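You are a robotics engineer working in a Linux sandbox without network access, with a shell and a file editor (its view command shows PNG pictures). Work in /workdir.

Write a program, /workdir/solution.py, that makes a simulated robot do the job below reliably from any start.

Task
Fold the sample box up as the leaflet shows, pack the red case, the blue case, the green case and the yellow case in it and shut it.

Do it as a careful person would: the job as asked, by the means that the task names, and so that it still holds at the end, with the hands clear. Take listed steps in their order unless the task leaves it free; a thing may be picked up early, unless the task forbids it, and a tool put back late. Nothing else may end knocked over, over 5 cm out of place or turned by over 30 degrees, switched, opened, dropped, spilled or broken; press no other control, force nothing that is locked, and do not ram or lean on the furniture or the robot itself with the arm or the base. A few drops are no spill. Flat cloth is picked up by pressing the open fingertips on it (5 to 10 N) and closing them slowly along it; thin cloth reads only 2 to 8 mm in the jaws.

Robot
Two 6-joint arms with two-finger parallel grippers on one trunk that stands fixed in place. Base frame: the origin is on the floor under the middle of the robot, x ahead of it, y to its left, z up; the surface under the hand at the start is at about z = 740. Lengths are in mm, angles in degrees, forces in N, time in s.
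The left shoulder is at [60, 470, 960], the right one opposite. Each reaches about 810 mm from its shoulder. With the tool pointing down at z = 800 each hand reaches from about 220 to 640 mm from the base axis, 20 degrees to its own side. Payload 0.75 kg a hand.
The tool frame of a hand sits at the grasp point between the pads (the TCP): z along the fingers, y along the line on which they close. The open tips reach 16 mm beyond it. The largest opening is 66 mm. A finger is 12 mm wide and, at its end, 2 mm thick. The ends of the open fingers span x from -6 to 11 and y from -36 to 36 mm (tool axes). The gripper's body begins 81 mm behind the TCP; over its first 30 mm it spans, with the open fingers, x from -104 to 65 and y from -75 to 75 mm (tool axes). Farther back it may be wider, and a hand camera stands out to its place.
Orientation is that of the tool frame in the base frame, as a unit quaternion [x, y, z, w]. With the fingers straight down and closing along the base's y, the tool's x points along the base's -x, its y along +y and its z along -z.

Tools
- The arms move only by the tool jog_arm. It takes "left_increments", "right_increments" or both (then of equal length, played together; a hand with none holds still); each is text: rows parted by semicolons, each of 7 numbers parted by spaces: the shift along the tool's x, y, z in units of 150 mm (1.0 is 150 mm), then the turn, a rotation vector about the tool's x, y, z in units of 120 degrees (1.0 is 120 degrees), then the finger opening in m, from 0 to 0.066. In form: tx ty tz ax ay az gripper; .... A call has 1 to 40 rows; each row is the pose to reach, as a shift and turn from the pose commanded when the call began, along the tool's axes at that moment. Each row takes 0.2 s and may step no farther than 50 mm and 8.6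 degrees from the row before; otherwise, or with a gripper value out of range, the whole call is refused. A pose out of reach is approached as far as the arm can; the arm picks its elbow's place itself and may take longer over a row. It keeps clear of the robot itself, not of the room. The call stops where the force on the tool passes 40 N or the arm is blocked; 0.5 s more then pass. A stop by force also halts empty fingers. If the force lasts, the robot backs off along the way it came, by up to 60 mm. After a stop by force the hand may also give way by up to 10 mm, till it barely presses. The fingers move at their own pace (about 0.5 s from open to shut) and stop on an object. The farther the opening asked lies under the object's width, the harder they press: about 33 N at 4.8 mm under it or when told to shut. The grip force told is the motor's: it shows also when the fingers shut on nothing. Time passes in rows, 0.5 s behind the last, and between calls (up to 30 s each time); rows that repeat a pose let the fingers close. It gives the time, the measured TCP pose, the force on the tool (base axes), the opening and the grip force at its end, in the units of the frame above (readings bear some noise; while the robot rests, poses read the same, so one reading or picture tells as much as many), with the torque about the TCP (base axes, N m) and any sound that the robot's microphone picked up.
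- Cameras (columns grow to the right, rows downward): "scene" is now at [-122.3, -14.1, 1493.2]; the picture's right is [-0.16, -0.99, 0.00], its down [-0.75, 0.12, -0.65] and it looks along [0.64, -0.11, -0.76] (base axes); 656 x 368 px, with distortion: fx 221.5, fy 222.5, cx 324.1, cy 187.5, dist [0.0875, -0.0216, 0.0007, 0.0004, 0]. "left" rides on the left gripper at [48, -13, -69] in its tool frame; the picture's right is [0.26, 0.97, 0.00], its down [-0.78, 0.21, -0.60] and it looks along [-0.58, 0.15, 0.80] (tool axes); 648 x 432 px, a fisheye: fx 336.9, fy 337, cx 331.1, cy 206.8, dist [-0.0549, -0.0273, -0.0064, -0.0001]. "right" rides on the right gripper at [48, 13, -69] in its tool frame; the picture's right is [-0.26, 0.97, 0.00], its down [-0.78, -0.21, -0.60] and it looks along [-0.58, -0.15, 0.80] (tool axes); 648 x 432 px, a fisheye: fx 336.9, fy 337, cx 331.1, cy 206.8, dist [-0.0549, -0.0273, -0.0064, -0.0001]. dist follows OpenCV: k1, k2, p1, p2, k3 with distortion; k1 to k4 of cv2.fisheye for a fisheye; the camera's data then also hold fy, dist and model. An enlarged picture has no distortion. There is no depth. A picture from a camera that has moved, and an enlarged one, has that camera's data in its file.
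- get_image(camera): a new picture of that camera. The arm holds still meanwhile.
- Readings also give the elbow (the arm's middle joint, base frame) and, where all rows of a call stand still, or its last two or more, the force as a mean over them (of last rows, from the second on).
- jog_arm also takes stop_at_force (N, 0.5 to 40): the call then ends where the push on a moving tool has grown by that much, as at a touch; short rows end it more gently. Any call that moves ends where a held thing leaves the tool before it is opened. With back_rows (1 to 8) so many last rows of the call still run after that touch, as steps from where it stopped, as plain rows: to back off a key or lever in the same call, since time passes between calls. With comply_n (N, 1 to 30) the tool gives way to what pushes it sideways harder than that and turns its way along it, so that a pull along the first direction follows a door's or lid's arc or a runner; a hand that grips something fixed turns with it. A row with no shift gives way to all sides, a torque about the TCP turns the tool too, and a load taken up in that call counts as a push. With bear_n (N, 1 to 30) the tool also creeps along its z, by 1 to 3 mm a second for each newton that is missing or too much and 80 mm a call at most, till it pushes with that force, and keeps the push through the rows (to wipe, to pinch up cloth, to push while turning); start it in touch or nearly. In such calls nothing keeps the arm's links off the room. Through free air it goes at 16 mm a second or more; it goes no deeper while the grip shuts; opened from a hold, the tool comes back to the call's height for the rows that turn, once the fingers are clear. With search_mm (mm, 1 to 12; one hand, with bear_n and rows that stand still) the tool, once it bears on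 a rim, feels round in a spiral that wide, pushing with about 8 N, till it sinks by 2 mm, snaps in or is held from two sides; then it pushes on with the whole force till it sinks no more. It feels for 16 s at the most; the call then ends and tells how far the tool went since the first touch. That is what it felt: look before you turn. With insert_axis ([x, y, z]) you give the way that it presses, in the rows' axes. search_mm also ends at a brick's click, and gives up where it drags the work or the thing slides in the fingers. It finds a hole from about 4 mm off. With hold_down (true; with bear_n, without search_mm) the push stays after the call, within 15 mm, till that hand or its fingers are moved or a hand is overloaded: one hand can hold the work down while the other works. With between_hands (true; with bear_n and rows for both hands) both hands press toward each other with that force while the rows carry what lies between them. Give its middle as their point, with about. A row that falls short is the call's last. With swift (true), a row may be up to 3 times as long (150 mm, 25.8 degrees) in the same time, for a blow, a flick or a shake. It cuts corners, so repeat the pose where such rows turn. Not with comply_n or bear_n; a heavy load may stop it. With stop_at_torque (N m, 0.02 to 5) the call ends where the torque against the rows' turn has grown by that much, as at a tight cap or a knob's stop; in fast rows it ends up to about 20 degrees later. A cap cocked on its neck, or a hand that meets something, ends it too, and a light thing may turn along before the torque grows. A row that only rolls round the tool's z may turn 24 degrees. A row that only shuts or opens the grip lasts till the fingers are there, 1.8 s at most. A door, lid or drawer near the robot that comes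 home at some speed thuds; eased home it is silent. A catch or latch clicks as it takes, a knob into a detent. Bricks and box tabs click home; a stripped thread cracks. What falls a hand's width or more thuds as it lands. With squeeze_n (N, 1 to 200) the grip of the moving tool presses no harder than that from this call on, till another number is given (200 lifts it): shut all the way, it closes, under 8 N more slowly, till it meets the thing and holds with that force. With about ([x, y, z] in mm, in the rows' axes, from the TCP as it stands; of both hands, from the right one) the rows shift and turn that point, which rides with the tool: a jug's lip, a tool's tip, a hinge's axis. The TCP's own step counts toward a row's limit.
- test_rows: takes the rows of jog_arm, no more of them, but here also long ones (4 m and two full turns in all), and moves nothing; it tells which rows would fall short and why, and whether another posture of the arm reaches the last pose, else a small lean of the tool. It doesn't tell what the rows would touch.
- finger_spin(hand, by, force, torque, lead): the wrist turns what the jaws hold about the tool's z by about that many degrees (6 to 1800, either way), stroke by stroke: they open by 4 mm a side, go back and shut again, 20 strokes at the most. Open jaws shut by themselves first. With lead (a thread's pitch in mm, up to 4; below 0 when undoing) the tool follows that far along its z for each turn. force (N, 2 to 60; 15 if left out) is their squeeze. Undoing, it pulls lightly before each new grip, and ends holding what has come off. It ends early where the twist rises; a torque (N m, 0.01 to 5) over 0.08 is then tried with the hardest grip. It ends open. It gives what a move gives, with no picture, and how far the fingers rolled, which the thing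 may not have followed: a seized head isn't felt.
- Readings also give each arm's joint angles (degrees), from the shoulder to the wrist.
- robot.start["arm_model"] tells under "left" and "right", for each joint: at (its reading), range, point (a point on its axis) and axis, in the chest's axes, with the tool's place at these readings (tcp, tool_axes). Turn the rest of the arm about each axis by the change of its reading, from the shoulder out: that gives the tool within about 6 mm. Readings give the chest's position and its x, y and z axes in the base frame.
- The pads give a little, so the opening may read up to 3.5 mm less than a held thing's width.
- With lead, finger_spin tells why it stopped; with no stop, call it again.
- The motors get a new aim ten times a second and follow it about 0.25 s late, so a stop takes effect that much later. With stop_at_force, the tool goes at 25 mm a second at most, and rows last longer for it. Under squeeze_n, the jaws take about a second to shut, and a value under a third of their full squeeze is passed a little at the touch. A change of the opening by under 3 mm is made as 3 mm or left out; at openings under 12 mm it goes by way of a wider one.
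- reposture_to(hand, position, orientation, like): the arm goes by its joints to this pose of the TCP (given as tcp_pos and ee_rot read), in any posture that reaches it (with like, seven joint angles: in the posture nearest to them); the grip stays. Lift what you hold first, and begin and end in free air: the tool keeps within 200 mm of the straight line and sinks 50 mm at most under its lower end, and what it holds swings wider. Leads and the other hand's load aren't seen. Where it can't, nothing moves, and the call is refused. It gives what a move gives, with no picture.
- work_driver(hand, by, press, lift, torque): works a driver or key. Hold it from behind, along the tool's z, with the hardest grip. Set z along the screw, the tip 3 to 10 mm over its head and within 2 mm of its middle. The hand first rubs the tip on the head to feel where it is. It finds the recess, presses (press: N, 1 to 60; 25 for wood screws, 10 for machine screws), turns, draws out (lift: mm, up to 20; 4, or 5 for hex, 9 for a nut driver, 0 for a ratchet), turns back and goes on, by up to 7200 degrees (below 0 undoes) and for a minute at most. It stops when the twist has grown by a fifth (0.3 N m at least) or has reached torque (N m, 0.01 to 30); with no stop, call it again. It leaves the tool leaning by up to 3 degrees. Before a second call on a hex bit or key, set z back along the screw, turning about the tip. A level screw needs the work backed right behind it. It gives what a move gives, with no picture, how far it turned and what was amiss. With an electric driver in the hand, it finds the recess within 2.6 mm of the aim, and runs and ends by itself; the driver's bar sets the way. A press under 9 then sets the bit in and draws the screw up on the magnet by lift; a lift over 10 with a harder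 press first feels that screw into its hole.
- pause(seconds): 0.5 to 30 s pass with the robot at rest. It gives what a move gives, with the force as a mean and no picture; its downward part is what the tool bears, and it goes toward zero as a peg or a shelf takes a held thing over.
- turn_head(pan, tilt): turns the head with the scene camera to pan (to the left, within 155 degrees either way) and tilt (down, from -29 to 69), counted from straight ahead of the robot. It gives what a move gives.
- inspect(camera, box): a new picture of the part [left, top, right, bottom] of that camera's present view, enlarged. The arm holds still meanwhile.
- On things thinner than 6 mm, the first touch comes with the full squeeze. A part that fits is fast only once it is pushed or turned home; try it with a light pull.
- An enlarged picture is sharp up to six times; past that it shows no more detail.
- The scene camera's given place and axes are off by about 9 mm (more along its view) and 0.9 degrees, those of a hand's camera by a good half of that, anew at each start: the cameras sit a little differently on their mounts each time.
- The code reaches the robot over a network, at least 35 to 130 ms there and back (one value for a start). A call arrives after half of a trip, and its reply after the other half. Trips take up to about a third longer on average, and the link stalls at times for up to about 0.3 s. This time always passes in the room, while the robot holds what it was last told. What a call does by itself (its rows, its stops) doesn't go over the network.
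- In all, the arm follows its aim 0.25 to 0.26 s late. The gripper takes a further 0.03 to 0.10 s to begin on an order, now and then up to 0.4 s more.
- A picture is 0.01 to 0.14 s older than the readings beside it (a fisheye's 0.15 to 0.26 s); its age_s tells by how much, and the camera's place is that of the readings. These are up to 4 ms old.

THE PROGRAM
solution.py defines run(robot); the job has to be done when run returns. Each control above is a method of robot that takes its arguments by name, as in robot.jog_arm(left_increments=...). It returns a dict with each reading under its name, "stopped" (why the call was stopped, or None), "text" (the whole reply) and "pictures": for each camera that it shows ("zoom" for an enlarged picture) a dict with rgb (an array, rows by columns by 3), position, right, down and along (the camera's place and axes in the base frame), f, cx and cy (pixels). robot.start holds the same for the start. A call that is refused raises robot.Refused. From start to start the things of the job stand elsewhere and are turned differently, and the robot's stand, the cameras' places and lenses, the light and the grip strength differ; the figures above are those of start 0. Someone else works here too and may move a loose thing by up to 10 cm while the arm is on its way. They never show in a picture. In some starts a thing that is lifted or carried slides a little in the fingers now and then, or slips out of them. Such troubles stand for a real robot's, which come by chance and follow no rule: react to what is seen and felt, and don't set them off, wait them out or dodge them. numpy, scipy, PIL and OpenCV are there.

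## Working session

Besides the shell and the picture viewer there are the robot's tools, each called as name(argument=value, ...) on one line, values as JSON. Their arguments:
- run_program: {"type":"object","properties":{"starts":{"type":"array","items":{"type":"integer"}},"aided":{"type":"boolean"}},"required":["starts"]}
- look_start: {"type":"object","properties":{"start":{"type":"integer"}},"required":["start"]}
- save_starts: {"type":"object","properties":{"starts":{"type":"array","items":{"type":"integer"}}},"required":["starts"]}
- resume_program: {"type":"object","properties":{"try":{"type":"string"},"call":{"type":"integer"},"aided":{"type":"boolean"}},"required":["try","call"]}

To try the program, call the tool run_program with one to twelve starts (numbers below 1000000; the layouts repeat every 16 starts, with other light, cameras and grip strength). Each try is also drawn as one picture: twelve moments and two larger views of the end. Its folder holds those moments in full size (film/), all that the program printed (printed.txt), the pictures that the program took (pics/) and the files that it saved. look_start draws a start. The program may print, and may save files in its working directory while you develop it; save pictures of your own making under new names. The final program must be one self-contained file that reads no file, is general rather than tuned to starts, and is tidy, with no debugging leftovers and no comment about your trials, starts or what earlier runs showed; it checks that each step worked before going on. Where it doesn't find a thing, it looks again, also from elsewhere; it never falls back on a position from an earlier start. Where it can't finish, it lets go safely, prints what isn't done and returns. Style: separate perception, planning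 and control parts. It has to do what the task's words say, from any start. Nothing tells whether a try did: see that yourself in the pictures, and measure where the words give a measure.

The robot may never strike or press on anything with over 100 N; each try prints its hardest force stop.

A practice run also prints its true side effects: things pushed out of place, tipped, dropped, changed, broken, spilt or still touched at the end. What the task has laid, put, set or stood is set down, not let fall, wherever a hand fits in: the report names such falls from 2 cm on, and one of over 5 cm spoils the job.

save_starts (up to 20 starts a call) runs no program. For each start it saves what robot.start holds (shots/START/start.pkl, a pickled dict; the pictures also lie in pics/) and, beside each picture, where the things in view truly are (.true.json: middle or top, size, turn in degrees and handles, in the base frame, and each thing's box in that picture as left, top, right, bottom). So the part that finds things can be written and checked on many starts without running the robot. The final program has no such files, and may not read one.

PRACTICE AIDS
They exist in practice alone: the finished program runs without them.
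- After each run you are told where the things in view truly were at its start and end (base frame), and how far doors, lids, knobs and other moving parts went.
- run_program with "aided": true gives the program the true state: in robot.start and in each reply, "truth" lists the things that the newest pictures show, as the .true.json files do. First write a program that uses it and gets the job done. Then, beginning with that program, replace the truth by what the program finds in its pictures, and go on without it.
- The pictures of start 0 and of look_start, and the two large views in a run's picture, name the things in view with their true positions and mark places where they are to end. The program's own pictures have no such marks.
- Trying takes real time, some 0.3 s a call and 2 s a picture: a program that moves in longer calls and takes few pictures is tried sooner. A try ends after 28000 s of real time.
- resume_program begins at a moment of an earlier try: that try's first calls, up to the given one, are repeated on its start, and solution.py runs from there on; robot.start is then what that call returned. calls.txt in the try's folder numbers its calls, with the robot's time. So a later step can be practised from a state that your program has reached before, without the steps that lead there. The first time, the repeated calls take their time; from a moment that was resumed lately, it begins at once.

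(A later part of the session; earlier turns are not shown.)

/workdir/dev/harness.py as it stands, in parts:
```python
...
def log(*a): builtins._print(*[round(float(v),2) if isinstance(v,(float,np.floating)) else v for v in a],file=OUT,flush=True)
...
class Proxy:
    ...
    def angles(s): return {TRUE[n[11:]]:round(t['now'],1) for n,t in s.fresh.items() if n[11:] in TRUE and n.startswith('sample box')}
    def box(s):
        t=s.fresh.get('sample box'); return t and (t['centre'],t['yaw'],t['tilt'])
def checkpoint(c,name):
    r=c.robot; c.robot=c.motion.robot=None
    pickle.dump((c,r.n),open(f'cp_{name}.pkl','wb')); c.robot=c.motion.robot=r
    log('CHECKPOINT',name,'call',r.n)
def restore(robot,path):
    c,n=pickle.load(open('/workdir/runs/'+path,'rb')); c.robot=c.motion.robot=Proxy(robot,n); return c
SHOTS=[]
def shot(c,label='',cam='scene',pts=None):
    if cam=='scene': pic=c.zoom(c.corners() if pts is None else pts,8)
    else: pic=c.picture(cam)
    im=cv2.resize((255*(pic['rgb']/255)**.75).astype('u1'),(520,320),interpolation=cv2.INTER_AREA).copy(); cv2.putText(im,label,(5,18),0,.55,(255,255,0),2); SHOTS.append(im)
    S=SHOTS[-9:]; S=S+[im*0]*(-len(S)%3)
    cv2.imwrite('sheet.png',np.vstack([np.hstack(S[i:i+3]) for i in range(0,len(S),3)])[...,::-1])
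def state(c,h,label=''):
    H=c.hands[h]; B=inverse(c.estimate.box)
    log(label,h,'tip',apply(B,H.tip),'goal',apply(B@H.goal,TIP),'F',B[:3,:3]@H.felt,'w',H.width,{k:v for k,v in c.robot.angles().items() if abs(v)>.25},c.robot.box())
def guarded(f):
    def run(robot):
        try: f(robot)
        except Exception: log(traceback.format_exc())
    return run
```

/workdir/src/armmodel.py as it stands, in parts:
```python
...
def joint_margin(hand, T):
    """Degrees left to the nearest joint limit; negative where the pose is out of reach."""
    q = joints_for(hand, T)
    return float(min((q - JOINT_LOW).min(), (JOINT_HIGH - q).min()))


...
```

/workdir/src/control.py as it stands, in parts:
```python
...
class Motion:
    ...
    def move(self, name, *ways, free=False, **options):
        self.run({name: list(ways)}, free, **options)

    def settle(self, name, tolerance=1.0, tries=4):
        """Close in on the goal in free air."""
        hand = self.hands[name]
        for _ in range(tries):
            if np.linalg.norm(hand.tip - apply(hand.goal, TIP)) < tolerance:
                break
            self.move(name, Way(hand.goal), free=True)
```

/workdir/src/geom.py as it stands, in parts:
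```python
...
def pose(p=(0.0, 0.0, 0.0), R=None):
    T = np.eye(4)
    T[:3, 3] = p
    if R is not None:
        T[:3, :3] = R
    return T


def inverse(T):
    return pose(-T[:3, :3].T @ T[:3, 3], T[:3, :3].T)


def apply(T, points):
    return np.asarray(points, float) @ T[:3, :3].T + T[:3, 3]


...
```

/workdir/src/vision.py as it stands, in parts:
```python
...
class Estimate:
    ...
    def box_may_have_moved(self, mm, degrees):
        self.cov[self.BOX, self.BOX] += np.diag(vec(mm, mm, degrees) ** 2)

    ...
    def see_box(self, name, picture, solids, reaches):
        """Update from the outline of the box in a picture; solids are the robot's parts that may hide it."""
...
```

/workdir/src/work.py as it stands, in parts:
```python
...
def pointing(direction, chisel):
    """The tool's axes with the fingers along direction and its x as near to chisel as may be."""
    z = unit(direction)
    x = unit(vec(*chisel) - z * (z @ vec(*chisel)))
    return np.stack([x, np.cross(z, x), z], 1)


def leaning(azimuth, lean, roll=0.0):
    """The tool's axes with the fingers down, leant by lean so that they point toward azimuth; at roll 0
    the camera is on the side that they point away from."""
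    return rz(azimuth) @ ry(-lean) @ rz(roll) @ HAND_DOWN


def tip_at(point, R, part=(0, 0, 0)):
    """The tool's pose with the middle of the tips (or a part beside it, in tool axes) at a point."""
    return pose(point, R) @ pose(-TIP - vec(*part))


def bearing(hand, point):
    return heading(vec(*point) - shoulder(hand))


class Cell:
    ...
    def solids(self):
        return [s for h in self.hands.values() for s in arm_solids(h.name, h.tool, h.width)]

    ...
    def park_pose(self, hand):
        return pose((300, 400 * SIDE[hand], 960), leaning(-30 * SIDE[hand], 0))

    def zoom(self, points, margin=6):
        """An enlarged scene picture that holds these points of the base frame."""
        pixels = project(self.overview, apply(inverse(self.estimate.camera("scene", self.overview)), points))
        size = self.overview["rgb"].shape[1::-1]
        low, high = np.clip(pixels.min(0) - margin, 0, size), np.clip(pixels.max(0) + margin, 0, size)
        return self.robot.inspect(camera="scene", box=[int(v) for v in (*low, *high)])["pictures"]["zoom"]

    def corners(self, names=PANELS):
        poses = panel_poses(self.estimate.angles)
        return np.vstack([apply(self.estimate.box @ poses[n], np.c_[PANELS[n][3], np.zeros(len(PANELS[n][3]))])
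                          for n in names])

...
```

```bash
cd /workdir; cat > solution.py <<'EOF'
import sys; sys.path.insert(0,'/workdir/dev')
from harness import *
@guarded
def run(robot):
    c=restore(robot,'008_start10/cp_cal.pkl'); m=c.motion; B=c.estimate.box; RB=B[:3,:3]
    P=lambda *a: apply(B,a)
    p=P(0,-30,CARD); R=leaning(bearing('right',p),15,0)
    m.move('right',Way(tip_at(p+60*UP,R),66,pace=40),Way(tip_at(p+10*UP,R),rest=1),free=True); m.settle('right'); state(c,'right','above')
    m.move('right',Way(tip_at(p,R),pace=4),Way(tip_at(p,R),force=(0,0,-10),rest=2)); state(c,'right','hold')
    for k in range(1,5):
        m.move('right',Way(tip_at(p+vec(-8,-10,0)*k,R),force=(0,0,-10),pace=6,rest=1)); state(c,'right','drag'); print(c.hands['right'].tip)
    g=c.hands['right'].goal
    m.move('right',Way(g,rest=1),Way(pose(80*UP)@g)); 
    m.move('right',Way(c.park_pose('right'),pace=40),free=True)
    c.estimate.x[c.estimate.BOX]+=(-25,-30,0); c.estimate.box_may_have_moved(15,5)
    print(c.estimate.see_box('scene',c.zoom(c.corners(),10),c.solids(),(30,20,14,10,6,4,3,3)),c.estimate.x[c.estimate.BOX],c.robot.box())
    checkpoint(c,'dragged')
EOF
```

```text
(no output)
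```

resume_program(try="008_start10", call=29, aided=true)

```text
start 10: the program ran to its end; ended at 60 s after 9 calls; force stops 0; side effects: none; picture: runs/013_start10/film.png
truly, at the start (base frame, mm): sample box middle [357.0, -25.0, 741.0], turned -8.0 degrees; red case middle [339.0, -344.0, 749.0], turned -161.0 degrees; sample box inside top [357.0, -24.0, 743.0], turned -8.0 degrees; blue case middle [377.0, -268.0, 749.0], turned 156.0 degrees; green case middle [276.0, 315.0, 749.0], turned 180.0 degrees; yellow case middle [474.0, 343.0, 749.0], turned -114.0 degrees; sample box inner wall middle [337.0, -174.0, 741.0], turned to 0.0 degrees (shut 90.0, open 0.0); sample box wall top middle [340.0, -149.0, 741.0], turned to -0.0 degrees (shut 90.0, open 0.0); sample box front wall middle [343.0, -124.0, 741.0], turned to -0.0 degrees (shut 90.0, open 0.0); sample box right front ear middle [456.0, -141.0, 741.0], turned to -0.0 degrees (shut 90.0, open 0.0); sample box lid middle [383.0, 166.0, 741.0], turned to 0.0 degrees (shut 90.0, open 0.0); sample box left front ear middle [230.0, -111.0, 741.0], turned to -0.0 degrees (shut 90.0, open 0.0); sample box right side middle [470.0, -41.0, 741.0], turned to 0.0 degrees (shut 90.0, open 0.0); sample box lid flap middle [395.0, 255.0, 741.0], turned to 0.0 degrees (shut 90.0, open 0.0); sample box left lid wing middle [280.0, 183.0, 741.0], turned to 0.0 degrees (shut 90.0, open 0.0); sample box back wall middle [370.0, 73.0, 741.0], turned to -0.0 degrees (shut 90.0, open 0.0)
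truly, at the end (base frame, mm): sample box middle [335.0, -56.0, 741.0], turned -11.0 degrees; red case middle [339.0, -344.0, 749.0], turned -161.0 degrees; sample box inside top [336.0, -54.0, 743.0], turned -11.0 degrees; blue case middle [377.0, -268.0, 749.0], turned 156.0 degrees; green case middle [276.0, 315.0, 749.0], turned 180.0 degrees; yellow case middle [474.0, 343.0, 749.0], turned -114.0 degrees; sample box inner wall middle [306.0, -204.0, 742.0], turned to -0.0 degrees (shut 90.0, open 0.0); sample box lid flap middle [390.0, 222.0, 742.0], turned to -0.0 degrees (shut 90.0, open 0.0); sample box wall top middle [311.0, -179.0, 742.0], turned to -0.0 degrees (shut 90.0, open 0.0); sample box left lid wing middle [271.0, 157.0, 742.0], turned to 0.0 degrees (shut 90.0, open 0.0); sample box front wall middle [316.0, -153.0, 742.0], turned to 0.0 degrees (shut 90.0, open 0.0); sample box right front ear middle [428.0, -178.0, 742.0], turned to 0.0 degrees (shut 90.0, open 0.0); sample box lid middle [372.0, 134.0, 742.0], turned to 0.0 degrees (shut 90.0, open 0.0); sample box left front ear middle [204.0, -134.0, 742.0], turned to 0.0 degrees (shut 90.0, open 0.0); sample box right lid wing middle [475.0, 117.0, 742.0], turned to 0.0 degrees (shut 90.0, open 0.0); sample box left back ear middle [242.0, 63.0, 742.0], turned to 0.0 degrees (shut 90.0, open 0.0)
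truly, parts that move: sample box inner wall turns from 90 (shut) to 0 (open) degrees: 0 at the start, 0 to 0 on the way, -0 at the end; sample box wall top turns from 90 (shut) to 0 (open) degrees: -0 at the start, -0 to -0 on the way, -0 at the end; sample box front wall turns from 90 (shut) to 0 (open) degrees: -0 at the start, -0 to -0 on the way, 0 at the end; sample box right front ear turns from 90 (shut) to 0 (open) degrees: -0 at the start, -0 to -0 on the way, 0 at the end; sample box lid turns from 90 (shut) to 0 (open) degrees: 0 at the start, 0 to 0 on the way, 0 at the end; sample box left front ear turns from 90 (shut) to 0 (open) degrees: -0 at the start, -0 to -0 on the way, 0 at the end; sample box right side turns from 90 (shut) to 0 (open) degrees: 0 at the start, 0 to 0 on the way, 0 at the end; sample box lid flap turns from 90 (shut) to 0 (open) degrees: 0 at the start, 0 to 0 on the way, -0 at the end
```

```bash
cd /workdir; cat $(ls -d runs/*/ | tail -1)out.txt
```

```text
above right tip [  0.3 -30.8  12.7] goal [  0.  -30.   12.8] F [0.1 0.8 0.3] w 66.0 {} ([357.0, -25.0, 741.0], -8.0, 0)
hold right tip [ -0.3 -29.8   3.6] goal [  0.  -30.    2.8] F [-0.5 -4.1 10.9] w 66.0 {} ([357.0, -25.0, 741.0], -8.0, 0)
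drag right tip [ -6.7 -40.8   3.8] goal [ -6.6 -41.    2.8] F [2.4 3.1 3.3] w 66.0 {} ([352.0, -32.0, 741.0], -8.0, 0)
[349.1 -63.7 743.8]
drag right tip [-12.8 -51.7   3.8] goal [-13.2 -51.9   2.8] F [1.4 3.2 3.6] w 66.0 {} ([347.0, -40.0, 742.0], -9.0, 0)
[341.6 -73.6 743.8]
drag right tip [-19.5 -63.1   3.8] goal [-19.8 -62.9   2.8] F [1.7 3.6 2.6] w 66.0 {} ([341.0, -48.0, 742.0], -10.0, 0)
[333.5 -84.  743.8]
drag right tip [-26.1 -73.9   3.8] goal [-26.4 -73.9   2.8] F [2.2 2.6 1.4] w 66.0 {} ([336.0, -55.0, 741.0], -11.0, 0)
[325.5 -93.9 743.8]
(np.int64(366), 377) [339.9 -54.5 -11. ] ([335.0, -56.0, 741.0], -11.0, 0)
CHECKPOINT dragged call 38
```

```bash
cd /workdir; cat > solution.py <<'EOF'
import sys; sys.path.insert(0,'/workdir/dev')
from harness import *
@guarded
def run(robot):
    c=restore(robot,'013_start10/cp_dragged.pkl'); m=c.motion; B=c.estimate.box; RB=B[:3,:3]
    P=lambda *a: apply(B,a)
    p=P(25,25,CARD); R=leaning(bearing('left',p),35,0)
    m.move('left',Way(tip_at(p+60*UP,R),40,pace=40),Way(tip_at(p+10*UP,R)),Way(tip_at(p,R),pace=4),Way(tip_at(p,R),force=(0,0,-25),rest=2)); state(c,'left','hold')
    checkpoint(c,'hold')
    v=-60; pts=c.corners(['side+','floor','front ear+'])
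    tau=24
    R=RB@pointing((-sin(tau),0,-cos(tau)),(0,-1,0))
    s=np.sign((RB.T@R)[0,1]); part=(0,s*33,0)
    T=lambda u,z: tip_at(P(u,v,z+2.2*sin(tau)),R,part)
    print(tau,joint_margin('right',T(143,0)))
    m.move('right',Way(T(143,50),66,pace=40),Way(T(143,10),rest=1),free=True); m.settle('right'); state(c,'right','above')
    shot(c,'above',pts=pts)
    N=7
    m.move('right',Way(T(143,0),pace=4),Way(T(143,0),force=(0,0,-1.5),rest=1)); state(c,'right','down')
    m.move('right',Way(T(136.6,0),force=RB@vec(-N/2,0,-1),pace=3),Way(T(136.6,0),force=RB@vec(-N,0,-1),rest=2)); state(c,'right','in')
    m.move('right',Way(T(136.6,3),force=RB@vec(-N,0,1),rest=1)); state(c,'right','up')
    m.move('right',Way(T(143,3),pace=4,rest=1)); state(c,'right','back')
    m.move('right',Way(T(143,0),force=(0,0,-5),rest=1)); state(c,'right','down')
    for N in (2,4,6,8,10):
        m.move('right',Way(T(136.6,0),force=RB@vec(-N,0,-5),pace=3,rest=1)); state(c,'right','in %d'%N)
    shot(c,'in','right')
    for a in (6,12,20):
        m.move('right',Way(T(91.5+45.1*cos(a),30*sin(a)),force=RB@vec(-N,0,3),pace=4,rest=1)); state(c,'right',str(a))
    for a in (30,45,60,75,90,105,120):
        r=max(45.1-(a-20)*0.4,33)
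        m.move('right',Way(T(91.5+r*cos(a)+1.4*sin(a),1.4+r*sin(a)-1.4*cos(a)-2),force=RB@vec(-5*sin(a),0,5*cos(a)),pace=4,rest=1)); state(c,'right',str(a))
        if a in (20,60,90,120): shot(c,str(a),pts=pts)
    m.move('right',Way(T(135,30),pace=10,rest=1)); state(c,'right','off')
    shot(c,'off',pts=pts)
    c.robot.pause(seconds=10); state(c,'right','later')
EOF
```

```text
(no output)
```

resume_program(try="013_start10", call=38, aided=true)

```text
start 10: the program ran to its end; ended at 110 s after 34 calls; force stops 0; side effects: flat box is still touched; picture: runs/014_start10/film.png
truly, at the start (base frame, mm): sample box middle [357.0, -25.0, 741.0], turned -8.0 degrees; red case middle [339.0, -344.0, 749.0], turned -161.0 degrees; sample box inside top [357.0, -24.0, 743.0], turned -8.0 degrees; blue case middle [377.0, -268.0, 749.0], turned 156.0 degrees; green case middle [276.0, 315.0, 749.0], turned 180.0 degrees; yellow case middle [474.0, 343.0, 749.0], turned -114.0 degrees; sample box inner wall middle [337.0, -174.0, 741.0], turned to 0.0 degrees (shut 90.0, open 0.0); sample box wall top middle [340.0, -149.0, 741.0], turned to -0.0 degrees (shut 90.0, open 0.0); sample box front wall middle [343.0, -124.0, 741.0], turned to -0.0 degrees (shut 90.0, open 0.0); sample box right front ear middle [456.0, -141.0, 741.0], turned to -0.0 degrees (shut 90.0, open 0.0); sample box lid middle [383.0, 166.0, 741.0], turned to 0.0 degrees (shut 90.0, open 0.0); sample box left front ear middle [230.0, -111.0, 741.0], turned to -0.0 degrees (shut 90.0, open 0.0); sample box right side middle [470.0, -41.0, 741.0], turned to 0.0 degrees (shut 90.0, open 0.0); sample box lid flap middle [395.0, 255.0, 741.0], turned to 0.0 degrees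 (shut 90.0, open 0.0); sample box left lid wing middle [280.0, 183.0, 741.0], turned to 0.0 degrees (shut 90.0, open 0.0); sample box back wall middle [370.0, 73.0, 741.0], turned to -0.0 degrees (shut 90.0, open 0.0)
truly, at the end (base frame, mm): sample box middle [334.0, -56.0, 741.0], turned -11.0 degrees; red case middle [339.0, -344.0, 749.0], turned -161.0 degrees; sample box inside top [335.0, -55.0, 743.0], turned -11.0 degrees; blue case middle [377.0, -268.0, 749.0], turned 156.0 degrees; green case middle [276.0, 315.0, 749.0], turned 180.0 degrees; yellow case middle [474.0, 343.0, 749.0], turned -114.0 degrees; sample box right front ear middle [426.0, -179.0, 742.0], turned to 0.0 degrees (shut 90.0, open 0.0); sample box back wall middle [354.0, 41.0, 741.0], turned to 0.1 degrees (shut 90.0, open 0.0); sample box right side middle [446.0, -79.0, 742.0], turned to 0.4 degrees (shut 90.0, open 0.0); sample box right back ear middle [466.0, 18.0, 742.0], turned to 0.1 degrees (shut 90.0, open 0.0); sample box front wall middle [315.0, -154.0, 742.0], turned to 0.0 degrees (shut 90.0, open 0.0); sample box left side middle [223.0, -34.0, 742.0], turned to 0.1 degrees (shut 90.0, open 0.0); sample box wall top middle [310.0, -179.0, 742.0], turned to -0.0 degrees (shut 90.0, open 0.0); sample box left back ear middle [243.0, 63.0, 742.0], turned to 0.1 degrees (shut 90.0, open 0.0); sample box inner wall middle [304.0, -204.0, 742.0], turned to -0.0 degrees (shut 90.0, open 0.0); sample box lid middle [373.0, 133.0, 742.0], turned to -0.1 degrees (shut 90.0, open 0.0)
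truly, parts that move: sample box inner wall turns from 90 (shut) to 0 (open) degrees: 0 at the start, 0 to 0 on the way, -0 at the end; sample box wall top turns from 90 (shut) to 0 (open) degrees: -0 at the start, -0 to -0 on the way, -0 at the end; sample box front wall turns from 90 (shut) to 0 (open) degrees: -0 at the start, -0 to -0 on the way, 0 at the end; sample box right front ear turns from 90 (shut) to 0 (open) degrees: -0 at the start, -0 to -0 on the way, 0 at the end; sample box lid turns from 90 (shut) to 0 (open) degrees: 0 at the start, -0.1 to 0 on the way, -0.1 at the end; sample box left front ear turns from 90 (shut) to 0 (open) degrees: -0 at the start, -0 to -0 on the way, 0 at the end; sample box right side turns from 90 (shut) to 0 (open) degrees: 0 at the start, 0 to 5.6 on the way, 0.4 at the end; sample box lid flap turns from 90 (shut) to 0 (open) degrees: 0 at the start, 0 to 0 on the way, -0 at the end
```

```bash
cd /workdir; cat $(ls -d runs/*/ | tail -1)out.txt
```

```text
hold left tip [24.9 23.1  5. ] goal [25.  25.   2.8] F [ 1.7 -0.6 17.9] w 39.8 {} ([335.0, -56.0, 741.0], -11.0, 0)
CHECKPOINT hold call 39
24 8.01
above right tip [112.6 -59.6  21.9] goal [112.9 -60.   24.3] F [-0.2 -0.2  0.3] w 66.0 {} ([335.0, -56.0, 741.0], -11.0, 0)
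down right tip [116.  -58.1  15.1] goal [112.9 -60.   14.3] F [-2.  -1.5  0.6] w 66.0 {} ([335.0, -56.0, 741.0], -11.0, 0)
in right tip [104.2 -58.4  15.5] goal [106.5 -60.   14.3] F [ 7.9  3.7 -1.7] w 66.0 {'side+': 1.5} ([335.0, -56.0, 741.0], -11.0, 0)
up right tip [ 98.3 -56.9  20.2] goal [106.5 -60.   17.3] F [-0.5 -1.2 -1.7] w 66.0 {'side+': 1.1} ([335.0, -56.0, 741.0], -11.0, 0)
back right tip [114.2 -61.   17.9] goal [112.9 -60.   17.3] F [-2.8 -2.4  0.9] w 66.0 {'side+': 1.1} ([335.0, -56.0, 741.0], -11.0, 0)
down right tip [115.  -60.1  14.3] goal [112.9 -60.   14.3] F [ 0.1 -1.3  7.3] w 65.6 {'side+': 1.1} ([335.0, -56.0, 741.0], -11.0, 0)
in 2 right tip [108.3 -60.9  14.2] goal [106.5 -60.   14.3] F [2.9 2.4 0.4] w 66.0 {'side+': 1.1} ([335.0, -56.0, 741.0], -11.0, 0)
in 4 right tip [104.3 -58.3  14.4] goal [106.5 -60.   14.3] F [5.  2.3 0.6] w 66.0 {'side+': 0.9} ([335.0, -56.0, 741.0], -11.0, 0)
in 6 right tip [104.1 -58.6  14.5] goal [106.5 -60.   14.3] F [ 5.4  3.8 -2.2] w 66.0 {'side+': 1.0} ([335.0, -56.0, 741.0], -11.0, 0)
in 8 right tip [104.1 -58.8  14.6] goal [106.5 -60.   14.3] F [ 1.2 -3.1  3.9] w 66.0 {'side+': 0.9} ([335.0, -56.0, 741.0], -11.0, 0)
in 10 right tip [103.9 -58.8  14.5] goal [106.5 -60.   14.3] F [ 7.4  4.  -0.3] w 66.0 {'side+': 0.9} ([335.0, -56.0, 741.0], -11.0, 0)
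6 right tip [103.  -59.4  18.3] goal [106.2 -60.   17.5] F [ 7.1  2.5 -3.2] w 66.0 {'side+': 5.6} ([335.0, -56.0, 741.0], -11.0, 0)
12 right tip [ 99.1 -57.6  22.1] goal [105.5 -60.   20.6] F [ 2.8  3.2 -0.8] w 66.0 {'side+': 0.4} ([335.0, -56.0, 741.0], -11.0, 0)
20 right tip [ 85.2 -51.3  26.7] goal [103.7 -60.   24.6] F [ 2.6  3.  -1.9] w 66.0 {'side+': 0.4} ([335.0, -56.0, 741.0], -11.0, 0)
30 right tip [ 88.6 -51.5  36.9] goal [ 97.6 -60.   33.1] F [ 3.3  3.  -1.3] w 66.0 {'side+': 0.4} ([335.0, -56.0, 741.0], -11.0, 0)
45 right tip [ 81.3 -55.5  41. ] goal [ 87.2 -60.   37.5] F [ 2.4  3.4 -1.6] w 66.0 {'side+': 0.4} ([335.0, -56.0, 741.0], -11.0, 0)
60 right tip [ 71.3 -55.2  44.8] goal [ 79.1 -60.   41.6] F [ 4.2  2.5 -0.6] w 66.0 {'side+': 0.4} ([335.0, -56.0, 741.0], -11.0, 0)
75 right tip [ 62.1 -55.   47.2] goal [ 71.2 -60.   45.2] F [ 3.   2.2 -0.9] w 66.0 {'side+': 0.4} ([335.0, -56.0, 741.0], -11.0, 0)
90 right tip [ 53.1 -56.4  47.7] goal [ 62.8 -60.   46.7] F [2.2 3.  0.4] w 66.0 {'side+': 0.4} ([335.0, -56.0, 741.0], -11.0, 0)
105 right tip [ 44.9 -56.3  45.1] goal [ 54.2 -60.   46. ] F [ 2.4  2.7 -2. ] w 66.0 {'side+': 0.4} ([335.0, -56.0, 741.0], -11.0, 0)
120 right tip [ 37.5 -56.7  42. ] goal [ 46.1 -60.   43. ] F [ 3.2  3.5 -1.4] w 66.0 {'side+': 0.4} ([335.0, -56.0, 741.0], -11.0, 0)
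off right tip [105.9 -60.8  45.3] goal [104.9 -60.   44.3] F [-3.7 -2.8  0.3] w 66.0 {'side+': 0.4} ([335.0, -56.0, 741.0], -11.0, 0)
later right tip [105.9 -60.8  45.3] goal [104.9 -60.   44.3] F [-3.7 -2.8  0.3] w 66.0 {'side+': 0.4} ([334.0, -56.0, 741.0], -11.0, 0)
```

```bash
cd /workdir; cat > solution.py <<'EOF'
import sys; sys.path.insert(0,'/workdir/dev')
from harness import *
@guarded
def run(robot):
    c=restore(robot,'014_start10/cp_hold.pkl'); m=c.motion; B=c.estimate.box; RB=B[:3,:3]
    P=lambda *a: apply(B,a)
    pts=c.corners(['side+','front ear+'])
    tau=35
    R=RB@pointing((0,sin(tau),-cos(tau)),(-1,0,0))
    s=-np.sign(R[2,1]); part=(0,s*33,0)
    T=lambda v,z,u=110: tip_at(P(u,v,z+2.2*sin(tau)),R,part)
    A=lambda a,r: T(-73.3-r*cos(a),r*sin(a))
    m.move('right',Way(T(-140,70),66,pace=40),Way(T(-140,10),rest=1),free=True); m.settle('right')
    shot(c,'above',pts=pts)
    def ang(): return c.robot.angles().get('front ear+'),c.robot.angles().get('side+')
    N=6
    for top in (12,20,30,45):
        a0=ang()[0]
        m.move('right',Way(A(0,65),pace=10),Way(A(0,65),force=(0,0,-1),rest=1))
        if a0<3:
            m.move('right',Way(A(0,57.7),force=RB@vec(0,N,-1),pace=3,rest=1))
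            m.move('right',*[Way(A(a,57.7),force=RB@vec(0,N*cos(a),1-N*sin(a)),pace=4) for a in np.linspace(0,top,4)[1:]])
        else:
            m.move('right',Way(A(0,53),pace=4),*[Way(A(a,50),pace=4) for a in np.linspace(0,top,4)[1:]])
        state(c,'right','top %d'%top)
        m.move('right',Way(A(top,68),pace=4,rest=1)); print('   set',ang(),c.robot.box())
    for top in (60,75,90,105,120,135):
        m.move('right',Way(A(0,65),pace=10),Way(A(5,48),pace=6),*[Way(A(a,48-a*0.08),pace=6) for a in np.linspace(5,top,8)[1:]]); state(c,'right','top %d'%top)
        if top in (90,120): shot(c,str(top),pts=pts)
        m.move('right',*[Way(A(a,48-a*0.08),pace=8) for a in np.linspace(top,5,5)[1:]]); print('   set',ang(),c.robot.box())
    c.robot.pause(seconds=30); print('later',ang())
    c.robot.pause(seconds=30); print('later',ang())
EOF
```

```text
(no output)
```

resume_program(try="014_start10", call=39, aided=true)

```text
start 10: the program ran to its end; ended at 203 s after 35 calls; force stops 0; side effects: flat box is still touched; picture: runs/015_start10/film.png
truly, at the start (base frame, mm): sample box middle [357.0, -25.0, 741.0], turned -8.0 degrees; red case middle [339.0, -344.0, 749.0], turned -161.0 degrees; sample box inside top [357.0, -24.0, 743.0], turned -8.0 degrees; blue case middle [377.0, -268.0, 749.0], turned 156.0 degrees; green case middle [276.0, 315.0, 749.0], turned 180.0 degrees; yellow case middle [474.0, 343.0, 749.0], turned -114.0 degrees; sample box inner wall middle [337.0, -174.0, 741.0], turned to 0.0 degrees (shut 90.0, open 0.0); sample box wall top middle [340.0, -149.0, 741.0], turned to -0.0 degrees (shut 90.0, open 0.0); sample box front wall middle [343.0, -124.0, 741.0], turned to -0.0 degrees (shut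 90.0, open 0.0); sample box right front ear middle [456.0, -141.0, 741.0], turned to -0.0 degrees (shut 90.0, open 0.0); sample box lid middle [383.0, 166.0, 741.0], turned to 0.0 degrees (shut 90.0, open 0.0); sample box left front ear middle [230.0, -111.0, 741.0], turned to -0.0 degrees (shut 90.0, open 0.0); sample box right side middle [470.0, -41.0, 741.0], turned to 0.0 degrees (shut 90.0, open 0.0); sample box lid flap middle [395.0, 255.0, 741.0], turned to 0.0 degrees (shut 90.0, open 0.0); sample box left lid wing middle [280.0, 183.0, 741.0], turned to 0.0 degrees (shut 90.0, open 0.0); sample box back wall middle [370.0, 73.0, 741.0], turned to -0.0 degrees (shut 90.0, open 0.0)
truly, at the end (base frame, mm): sample box middle [341.0, -55.0, 741.0], turned -8.0 degrees; red case middle [339.0, -344.0, 749.0], turned -161.0 degrees; sample box inside top [341.0, -53.0, 743.0], turned -8.0 degrees; blue case middle [377.0, -268.0, 749.0], turned 156.0 degrees; green case middle [276.0, 315.0, 749.0], turned 180.0 degrees; yellow case middle [474.0, 343.0, 749.0], turned -114.0 degrees; sample box right front ear middle [442.0, -156.0, 767.0], turned to 63.2 degrees (shut 90.0, open 0.0); sample box back wall middle [355.0, 43.0, 741.0], turned to 0.1 degrees (shut 90.0, open 0.0); sample box right side middle [454.0, -71.0, 742.0], turned to 0.5 degrees (shut 90.0, open 0.0); sample box wall top middle [324.0, -179.0, 742.0], turned to -0.0 degrees (shut 90.0, open 0.0); sample box front wall middle [327.0, -153.0, 742.0], turned to -0.0 degrees (shut 90.0, open 0.0); sample box inner wall middle [320.0, -204.0, 742.0], turned to -0.0 degrees (shut 90.0, open 0.0); sample box right back ear middle [468.0, 27.0, 742.0], turned to 0.2 degrees (shut 90.0, open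 0.0); sample box left side middle [228.0, -39.0, 742.0], turned to 0.1 degrees (shut 90.0, open 0.0); sample box left back ear middle [242.0, 59.0, 742.0], turned to 0.1 degrees (shut 90.0, open 0.0); sample box lid middle [368.0, 136.0, 742.0], turned to -0.1 degrees (shut 90.0, open 0.0)
truly, parts that move: sample box inner wall turns from 90 (shut) to 0 (open) degrees: 0 at the start, 0 to 0 on the way, -0 at the end; sample box wall top turns from 90 (shut) to 0 (open) degrees: -0 at the start, -0 to -0 on the way, -0 at the end; sample box front wall turns from 90 (shut) to 0 (open) degrees: -0 at the start, -0 to -0 on the way, -0 at the end; sample box right front ear turns from 90 (shut) to 0 (open) degrees: -0 at the start, -0 to 127.2 on the way, 63.2 at the end; sample box lid turns from 90 (shut) to 0 (open) degrees: 0 at the start, -0.1 to 0 on the way, -0.1 at the end; sample box left front ear turns from 90 (shut) to 0 (open) degrees: -0 at the start, -0 to -0 on the way, 0 at the end; sample box right side turns from 90 (shut) to 0 (open) degrees: 0 at the start, 0 to 0.8 on the way, 0.5 at the end; sample box lid flap turns from 90 (shut) to 0 (open) degrees: 0 at the start, 0 to 0 on the way, -0 at the end
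```

```bash
cd /workdir; cat $(ls -d runs/*/ | tail -1)out.txt
```

```text
top 12 right tip [105.1 -95.9  35.3] goal [ 110.  -102.7   32.2] F [ 0.2  0.7 -0.5] w 66.0 {'front ear+': 0.8} ([335.0, -56.0, 741.0], -11.0, 0)
   set (0.8, 0.1) ([335.0, -56.0, 741.0], -11.0, 0)
top 20 right tip [104.2 -93.8  42.2] goal [ 110.  -100.5   39.9] F [ 0.3 -0.6 -1.6] w 66.0 {'front ear+': 0.8} ([336.0, -56.0, 741.0], -11.0, 0)
   set (0.8, 0.1) ([336.0, -56.0, 741.0], -11.0, 0)
top 30 right tip [105.4 -91.2  49.1] goal [110.  -96.2  49. ] F [ 0.5 -0.4 -0.8] w 66.0 {'front ear+': 1.0} ([336.0, -56.0, 741.0], -11.0, 0)
   set (1.0, 0.1) ([336.0, -56.0, 741.0], -11.0, 0)
top 45 right tip [105.9 -83.3  61. ] goal [110.  -87.1  61. ] F [-0.1 -0.1 -1.6] w 66.0 {'front ear+': 1.7} ([336.0, -56.0, 741.0], -11.0, 0)
   set (1.7, 0.1) ([336.0, -56.0, 741.0], -11.0, 0)
top 60 right tip [120.3 -82.2  58.1] goal [110.  -67.9  57.6] F [ -4.7 -14.1  10.2] w 66.0 {'front ear+': 41.3} ([341.0, -55.0, 741.0], -8.0, 0)
   set (5.0, 0.8) ([341.0, -55.0, 741.0], -8.0, 0)
top 75 right tip [110.5 -58.8  60.1] goal [110.  -57.1  60.8] F [-1.8 -2.9  0.2] w 66.0 {'front ear+': 64.2, 'side+': 0.7} ([341.0, -55.0, 741.0], -8.0, 0)
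   set (29.7, 0.6) ([341.0, -55.0, 741.0], -8.0, 0)
top 90 right tip [110.7 -48.   59.9] goal [110.  -46.3  61. ] F [-2.1 -2.3  0.6] w 66.0 {'front ear+': 77.8, 'side+': 0.6} ([341.0, -55.0, 741.0], -8.0, 0)
   set (37.1, 0.6) ([341.0, -55.0, 741.0], -8.0, 0)
top 105 right tip [111.  -37.   58.6] goal [110.  -36.   58.4] F [-1.6 -2.3  0.1] w 66.0 {'front ear+': 93.7, 'side+': 0.5} ([341.0, -55.0, 741.0], -8.0, 0)
   set (45.3, 0.5) ([341.0, -55.0, 741.0], -8.0, 0)
top 120 right tip [111.9 -29.2  53.1] goal [110.  -27.1  53.4] F [-2.1 -2.3  0.8] w 66.0 {'front ear+': 107.8, 'side+': 0.5} ([341.0, -55.0, 741.0], -8.0, 0)
   set (53.4, 0.5) ([341.0, -55.0, 741.0], -8.0, 0)
top 135 right tip [111.  -19.6  46.9] goal [110.  -20.   46.5] F [-1.4 -2.5  0.6] w 66.0 {'front ear+': 127.2, 'side+': 0.5} ([341.0, -55.0, 741.0], -8.0, 0)
   set (63.3, 0.5) ([341.0, -55.0, 741.0], -8.0, 0)
later (63.3, 0.5)
later (63.2, 0.5)
```

```bash
cd /workdir; python3 - <<'EOF'
s=open('dev/harness.py').read()
s=s.replace("""c.robot=c.motion.robot=Proxy(robot,n); return c""","""c.robot=c.motion.robot=Proxy(robot,n); CELL.append(c); return c
CELL=[]""")
s=s.replace("""        except Exception: log(traceback.format_exc())
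""","""        except Exception: log(traceback.format_exc())
        if CELL: checkpoint(CELL[-1],'end')
""")
open('dev/harness.py','w').write(s)
EOF
cat > solution.py <<'EOF'
import sys; sys.path.insert(0,'/workdir/dev')
from harness import *
@guarded
def run(robot):
    c=restore(robot,'014_start10/cp_hold.pkl'); m=c.motion; B=c.estimate.box; RB=B[:3,:3]
    P=lambda *a: apply(B,a)
    pts=c.corners(['side+','front ear+'])
    tau=45
    R=RB@pointing((0,sin(tau),-cos(tau)),(-1,0,0))
    s=-np.sign(R[2,1]); part=(0,s*33,0)
    T=lambda v,z,u=106: tip_at(P(u,v,z+2.2*sin(tau)),R,part)
    A=lambda a,r: T(-73.3-r*cos(a),r*sin(a))
    m.move('right',Way(T(-140,70),66,pace=40),Way(T(-140,10),rest=1),free=True); m.settle('right')
    shot(c,'above',pts=pts)
    def ang(): return c.robot.angles().get('front ear+'),c.robot.angles().get('side+')
    N=8
    m.move('right',Way(A(0,65),pace=10),Way(A(0,65),force=(0,0,-3),rest=1));state(c,'right','down')
    m.move('right',Way(A(0,57.7),force=RB@vec(0,N,-3),pace=3,rest=1));state(c,'right','in')
    for a in (1,2,4,7,10,15,20,30,40):
        m.move('right',Way(A(a,57.7),force=RB@vec(0,N*cos(a),-N*sin(a)),pace=4));state(c,'right',a)
    m.move('right',Way(A(40,68),pace=4,rest=1)); print('   set',ang(),c.robot.box())
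    top=90
    m.move('right',Way(A(0,65),pace=10),Way(A(2,48),pace=6),*[Way(A(a,40),pace=6) for a in np.linspace(5,top,8)[1:]]); state(c,'right','top %d'%top)
    for dwell in (0,0,0,10,30):
        if dwell: c.robot.pause(seconds=dwell)
        m.move('right',Way(A(50,40),pace=6),Way(A(25,40),pace=6)); print('   set',dwell,ang(),c.robot.box())
        m.move('right',Way(A(50,40),pace=6),Way(A(top,40),pace=6)); print('top',ang())
    m.move('right',Way(A(50,40),pace=6),Way(A(25,70),pace=6),Way(A(50,120)),free=True)
    checkpoint(c,'ear')
EOF
```

```text
(no output)
```

resume_program(try="014_start10", call=39, aided=true)

```text
start 10: the program ran to its end; ended at 157 s after 31 calls; force stops 0; side effects: flat box is still touched; picture: runs/016_start10/film.png
truly, at the start (base frame, mm): sample box middle [357.0, -25.0, 741.0], turned -8.0 degrees; red case middle [339.0, -344.0, 749.0], turned -161.0 degrees; sample box inside top [357.0, -24.0, 743.0], turned -8.0 degrees; blue case middle [377.0, -268.0, 749.0], turned 156.0 degrees; green case middle [276.0, 315.0, 749.0], turned 180.0 degrees; yellow case middle [474.0, 343.0, 749.0], turned -114.0 degrees; sample box inner wall middle [337.0, -174.0, 741.0], turned to 0.0 degrees (shut 90.0, open 0.0); sample box wall top middle [340.0, -149.0, 741.0], turned to -0.0 degrees (shut 90.0, open 0.0); sample box front wall middle [343.0, -124.0, 741.0], turned to -0.0 degrees (shut 90.0, open 0.0); sample box right front ear middle [456.0, -141.0, 741.0], turned to -0.0 degrees (shut 90.0, open 0.0); sample box lid middle [383.0, 166.0, 741.0], turned to 0.0 degrees (shut 90.0, open 0.0); sample box left front ear middle [230.0, -111.0, 741.0], turned to -0.0 degrees (shut 90.0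, open 0.0); sample box right side middle [470.0, -41.0, 741.0], turned to 0.0 degrees (shut 90.0, open 0.0); sample box lid flap middle [395.0, 255.0, 741.0], turned to 0.0 degrees (shut 90.0, open 0.0); sample box left lid wing middle [280.0, 183.0, 741.0], turned to 0.0 degrees (shut 90.0, open 0.0); sample box back wall middle [370.0, 73.0, 741.0], turned to -0.0 degrees (shut 90.0, open 0.0)
truly, at the end (base frame, mm): sample box middle [339.0, -55.0, 741.0], turned -9.0 degrees; red case middle [339.0, -344.0, 749.0], turned -161.0 degrees; sample box inside top [339.0, -53.0, 743.0], turned -9.0 degrees; blue case middle [378.0, -265.0, 749.0], turned 160.0 degrees; green case middle [276.0, 315.0, 749.0], turned 180.0 degrees; yellow case middle [474.0, 343.0, 749.0], turned -114.0 degrees; sample box back wall middle [355.0, 43.0, 742.0], turned to 0.1 degrees (shut 90.0, open 0.0); sample box right side middle [452.0, -73.0, 742.0], turned to 0.1 degrees (shut 90.0, open 0.0); sample box right back ear middle [467.0, 24.0, 742.0], turned to 0.1 degrees (shut 90.0, open 0.0); sample box front wall middle [323.0, -153.0, 742.0], turned to 0.1 degrees (shut 90.0, open 0.0); sample box right front ear middle [436.0, -174.0, 742.0], turned to 0.3 degrees (shut 90.0, open 0.0); sample box left side middle [226.0, -37.0, 742.0], turned to 0.1 degrees (shut 90.0, open 0.0); sample box left back ear middle [242.0, 60.0, 742.0], turned to 0.1 degrees (shut 90.0, open 0.0); sample box wall top middle [319.0, -179.0, 742.0], turned to -0.0 degrees (shut 90.0, open 0.0); sample box inner wall middle [315.0, -204.0, 742.0], turned to -0.0 degrees (shut 90.0, open 0.0); sample box lid middle [370.0, 136.0, 742.0], turned to -0.1 degrees (shut 90.0, open 0.0)
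truly, parts that move: sample box inner wall turns from 90 (shut) to 0 (open) degrees: 0 at the start, 0 to 0 on the way, -0 at the end; sample box wall top turns from 90 (shut) to 0 (open) degrees: -0 at the start, -0 to -0 on the way, -0 at the end; sample box front wall turns from 90 (shut) to 0 (open) degrees: -0 at the start, -0 to 0.1 on the way, 0.1 at the end; sample box right front ear turns from 90 (shut) to 0 (open) degrees: -0 at the start, -0 to 2.7 on the way, 0.3 at the end; sample box lid turns from 90 (shut) to 0 (open) degrees: 0 at the start, -0.1 to 0 on the way, -0.1 at the end; sample box left front ear turns from 90 (shut) to 0 (open) degrees: -0 at the start, -0 to -0 on the way, 0 at the end; sample box right side turns from 90 (shut) to 0 (open) degrees: 0 at the start, 0 to 0.1 on the way, 0.1 at the end; sample box lid flap turns from 90 (shut) to 0 (open) degrees: 0 at the start, 0 to 0 on the way, -0 at the end
```

```bash
cd /workdir; cat $(ls -d runs/*/ | tail -1)out.txt
```

```text
down right tip [ 106.  -113.    26.6] goal [ 106.  -115.    24.9] F [-1.5 -1.2  4.1] w 65.6 {} ([335.0, -56.0, 741.0], -11.0, 0)
in right tip [ 106.7 -108.2   25.3] goal [ 106.  -107.7   24.9] F [-1.4 -8.8  5.2] w 66.0 {} ([335.0, -56.0, 741.0], -11.0, 0)
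1 right tip [ 106.6 -107.8   26.2] goal [ 106.  -107.7   25.9] F [ 1.4 -5.3 -1.9] w 66.0 {'front ear+': 1.1} ([336.0, -56.0, 741.0], -11.0, 0)
2 right tip [ 105.9 -108.    26.7] goal [ 106.  -107.6   26.9] F [ 0.7 -7.9 -1.2] w 66.0 {'front ear+': 1.2} ([336.0, -56.0, 741.0], -11.0, 0)
4 right tip [ 105.9 -107.8   28.6] goal [ 106.  -107.5   28.9] F [ 1.  -5.4 -1.3] w 66.0 {'front ear+': 2.7} ([336.0, -56.0, 741.0], -11.0, 0)
7 right tip [ 97.2 -99.6  33.5] goal [ 106.  -107.2   31.9] F [ 0.9 -0.2 -1.9] w 66.0 {'front ear+': 1.2} ([336.0, -56.0, 741.0], -11.0, 0)
10 right tip [  97.5 -100.5   34.9] goal [ 106.  -106.8   34.9] F [-0.   0.2 -0.3] w 66.0 {'front ear+': 1.2} ([336.0, -56.0, 741.0], -11.0, 0)
15 right tip [ 97.  -99.3  40. ] goal [ 106.  -105.7   39.8] F [ 0.6 -0.1 -1.8] w 66.0 {'front ear+': 1.2} ([336.0, -56.0, 741.0], -11.0, 0)
20 right tip [100.6 -96.7  45.7] goal [ 106.  -104.2   44.6] F [-0.  -1.  -1.1] w 66.0 {'front ear+': 1.2} ([336.0, -56.0, 741.0], -11.0, 0)
30 right tip [100.6 -93.2  52.9] goal [106.  -99.9  53.7] F [-0.2 -0.9 -2.3] w 66.0 {'front ear+': 1.2} ([336.0, -56.0, 741.0], -11.0, 0)
40 right tip [101.1 -88.6  60. ] goal [106.  -94.2  62. ] F [-0.8  0.3 -1. ] w 66.0 {'front ear+': 1.2} ([336.0, -56.0, 741.0], -11.0, 0)
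   set (1.2, 0.1) ([336.0, -56.0, 741.0], -11.0, 0)
top 90 right tip [106.2 -50.   64.1] goal [106.  -50.   64.9] F [-1.1 -0.8  1. ] w 66.0 {'front ear+': 0.3} ([339.0, -55.0, 741.0], -9.0, 0)
   set 0 (0.3, 0.1) ([339.0, -55.0, 741.0], -9.0, 0)
top (0.3, 0.1)
   set 0 (0.3, 0.1) ([339.0, -55.0, 741.0], -9.0, 0)
top (0.3, 0.1)
   set 0 (0.3, 0.1) ([339.0, -55.0, 741.0], -9.0, 0)
top (0.3, 0.1)
   set 10 (0.3, 0.1) ([339.0, -55.0, 741.0], -9.0, 0)
top (0.3, 0.1)
   set 30 (0.3, 0.1) ([339.0, -55.0, 741.0], -9.0, 0)
top (0.3, 0.1)
CHECKPOINT ear call 70
CHECKPOINT end call 70
```

```bash
cd /workdir; cat > solution.py <<'EOF'
import sys; sys.path.insert(0,'/workdir/dev')
from harness import *
@guarded
def run(robot):
    c=restore(robot,'014_start10/cp_hold.pkl'); m=c.motion; B=c.estimate.box; RB=B[:3,:3]
    P=lambda *a: apply(B,a)
    v=-55; pts=c.corners(['side+','floor','front ear+'])
    shot(c,'above',pts=pts)
    def st(l): 
        H=c.hands['right']; print(l,apply(inverse(B)@H.tool,TIP+part),RB.T@H.felt,c.robot.angles().get('side+'),c.robot.box()[0][:2])
    for tau in (4,10,16):
        R=RB@pointing((-sin(tau),0,-cos(tau)),(0,-1,0))
        s=np.sign((RB.T@R)[0,1]); part=(0,s*33,0)
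        T=lambda u,z: tip_at(P(u,v,z+2.2*sin(tau)),R,part)
        print('TAU',tau)
        m.move('right',Way(T(141,20),66,pace=40),Way(T(141,6),rest=1),free=True)
        for rep in range(2):
            m.move('right',Way(T(141,0),pace=4),Way(T(141,0),force=(0,0,-5),rest=1)); st('down')
            for N in (4,8,12):
                m.move('right',Way(T(135,0),force=RB@vec(-N,0,-6),pace=3,rest=1)); st('in %d'%N)
            c.robot.pause(seconds=3); st('wait')
            if rep==0:
                m.move('right',Way(T(135,2),force=RB@vec(-N,0,0),rest=1)); st('up')
                m.move('right',Way(T(141,2),pace=4,rest=1)); st('back')
        m.move('right',Way(T(135,5),force=RB@vec(-N,0,0),rest=1)); st('up')
        c.robot.pause(seconds=3); st('wait')
        c.robot.pause(seconds=3); st('wait')
        m.move('right',Way(T(141,4),pace=4,rest=1)); st('back')
EOF
```

```text
(no output)
```

resume_program(try="014_start10", call=39, aided=true)

```text
start 10: the program ran to its end; ended at 154 s after 52 calls; force stops 0; side effects: flat box is still touched; picture: runs/017_start10/film.png
truly, at the start (base frame, mm): sample box middle [357.0, -25.0, 741.0], turned -8.0 degrees; red case middle [339.0, -344.0, 749.0], turned -161.0 degrees; sample box inside top [357.0, -24.0, 743.0], turned -8.0 degrees; blue case middle [377.0, -268.0, 749.0], turned 156.0 degrees; green case middle [276.0, 315.0, 749.0], turned 180.0 degrees; yellow case middle [474.0, 343.0, 749.0], turned -114.0 degrees; sample box inner wall middle [337.0, -174.0, 741.0], turned to 0.0 degrees (shut 90.0, open 0.0); sample box wall top middle [340.0, -149.0, 741.0], turned to -0.0 degrees (shut 90.0, open 0.0); sample box front wall middle [343.0, -124.0, 741.0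], turned to -0.0 degrees (shut 90.0, open 0.0); sample box right front ear middle [456.0, -141.0, 741.0], turned to -0.0 degrees (shut 90.0, open 0.0); sample box lid middle [383.0, 166.0, 741.0], turned to 0.0 degrees (shut 90.0, open 0.0); sample box left front ear middle [230.0, -111.0, 741.0], turned to -0.0 degrees (shut 90.0, open 0.0); sample box right side middle [470.0, -41.0, 741.0], turned to 0.0 degrees (shut 90.0, open 0.0); sample box lid flap middle [395.0, 255.0, 741.0], turned to 0.0 degrees (shut 90.0, open 0.0); sample box left lid wing middle [280.0, 183.0, 741.0], turned to 0.0 degrees (shut 90.0, open 0.0); sample box back wall middle [370.0, 73.0, 741.0], turned to -0.0 degrees (shut 90.0, open 0.0)
truly, at the end (base frame, mm): sample box middle [331.0, -57.0, 741.0], turned -13.0 degrees; red case middle [339.0, -344.0, 749.0], turned -161.0 degrees; sample box inside top [331.0, -55.0, 743.0], turned -13.0 degrees; blue case middle [377.0, -268.0, 749.0], turned 156.0 degrees; green case middle [276.0, 315.0, 749.0], turned 180.0 degrees; yellow case middle [474.0, 343.0, 749.0], turned -114.0 degrees; sample box right side middle [442.0, -82.0, 742.0], turned to 0.2 degrees (shut 90.0, open 0.0); sample box right front ear middle [419.0, -182.0, 742.0], turned to 0.0 degrees (shut 90.0, open 0.0); sample box back wall middle [353.0, 40.0, 742.0], turned to 0.2 degrees (shut 90.0, open 0.0); sample box right back ear middle [464.0, 14.0, 742.0], turned to 0.1 degrees (shut 90.0, open 0.0); sample box front wall middle [308.0, -153.0, 742.0], turned to -0.0 degrees (shut 90.0, open 0.0); sample box left side middle [220.0, -31.0, 742.0], turned to 0.1 degrees (shut 90.0, open 0.0); sample box wall top middle [302.0, -178.0, 742.0], turned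 to -0.0 degrees (shut 90.0, open 0.0); sample box left back ear middle [242.0, 65.0, 742.0], turned to 0.1 degrees (shut 90.0, open 0.0); sample box inner wall middle [297.0, -203.0, 742.0], turned to -0.0 degrees (shut 90.0, open 0.0); sample box lid middle [375.0, 132.0, 742.0], turned to -0.2 degrees (shut 90.0, open 0.0)
truly, parts that move: sample box inner wall turns from 90 (shut) to 0 (open) degrees: 0 at the start, 0 to 0 on the way, -0 at the end; sample box wall top turns from 90 (shut) to 0 (open) degrees: -0 at the start, -0 to -0 on the way, -0 at the end; sample box front wall turns from 90 (shut) to 0 (open) degrees: -0 at the start, -0 to -0 on the way, -0 at the end; sample box right front ear turns from 90 (shut) to 0 (open) degrees: -0 at the start, -0 to -0 on the way, 0 at the end; sample box lid turns from 90 (shut) to 0 (open) degrees: 0 at the start, -0.2 to 0 on the way, -0.2 at the end; sample box left front ear turns from 90 (shut) to 0 (open) degrees: -0 at the start, -0 to -0 on the way, 0 at the end; sample box right side turns from 90 (shut) to 0 (open) degrees: 0 at the start, 0 to 8.7 on the way, 0.2 at the end; sample box lid flap turns from 90 (shut) to 0 (open) degrees: 0 at the start, 0 to 0 on the way, -0 at the end
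```

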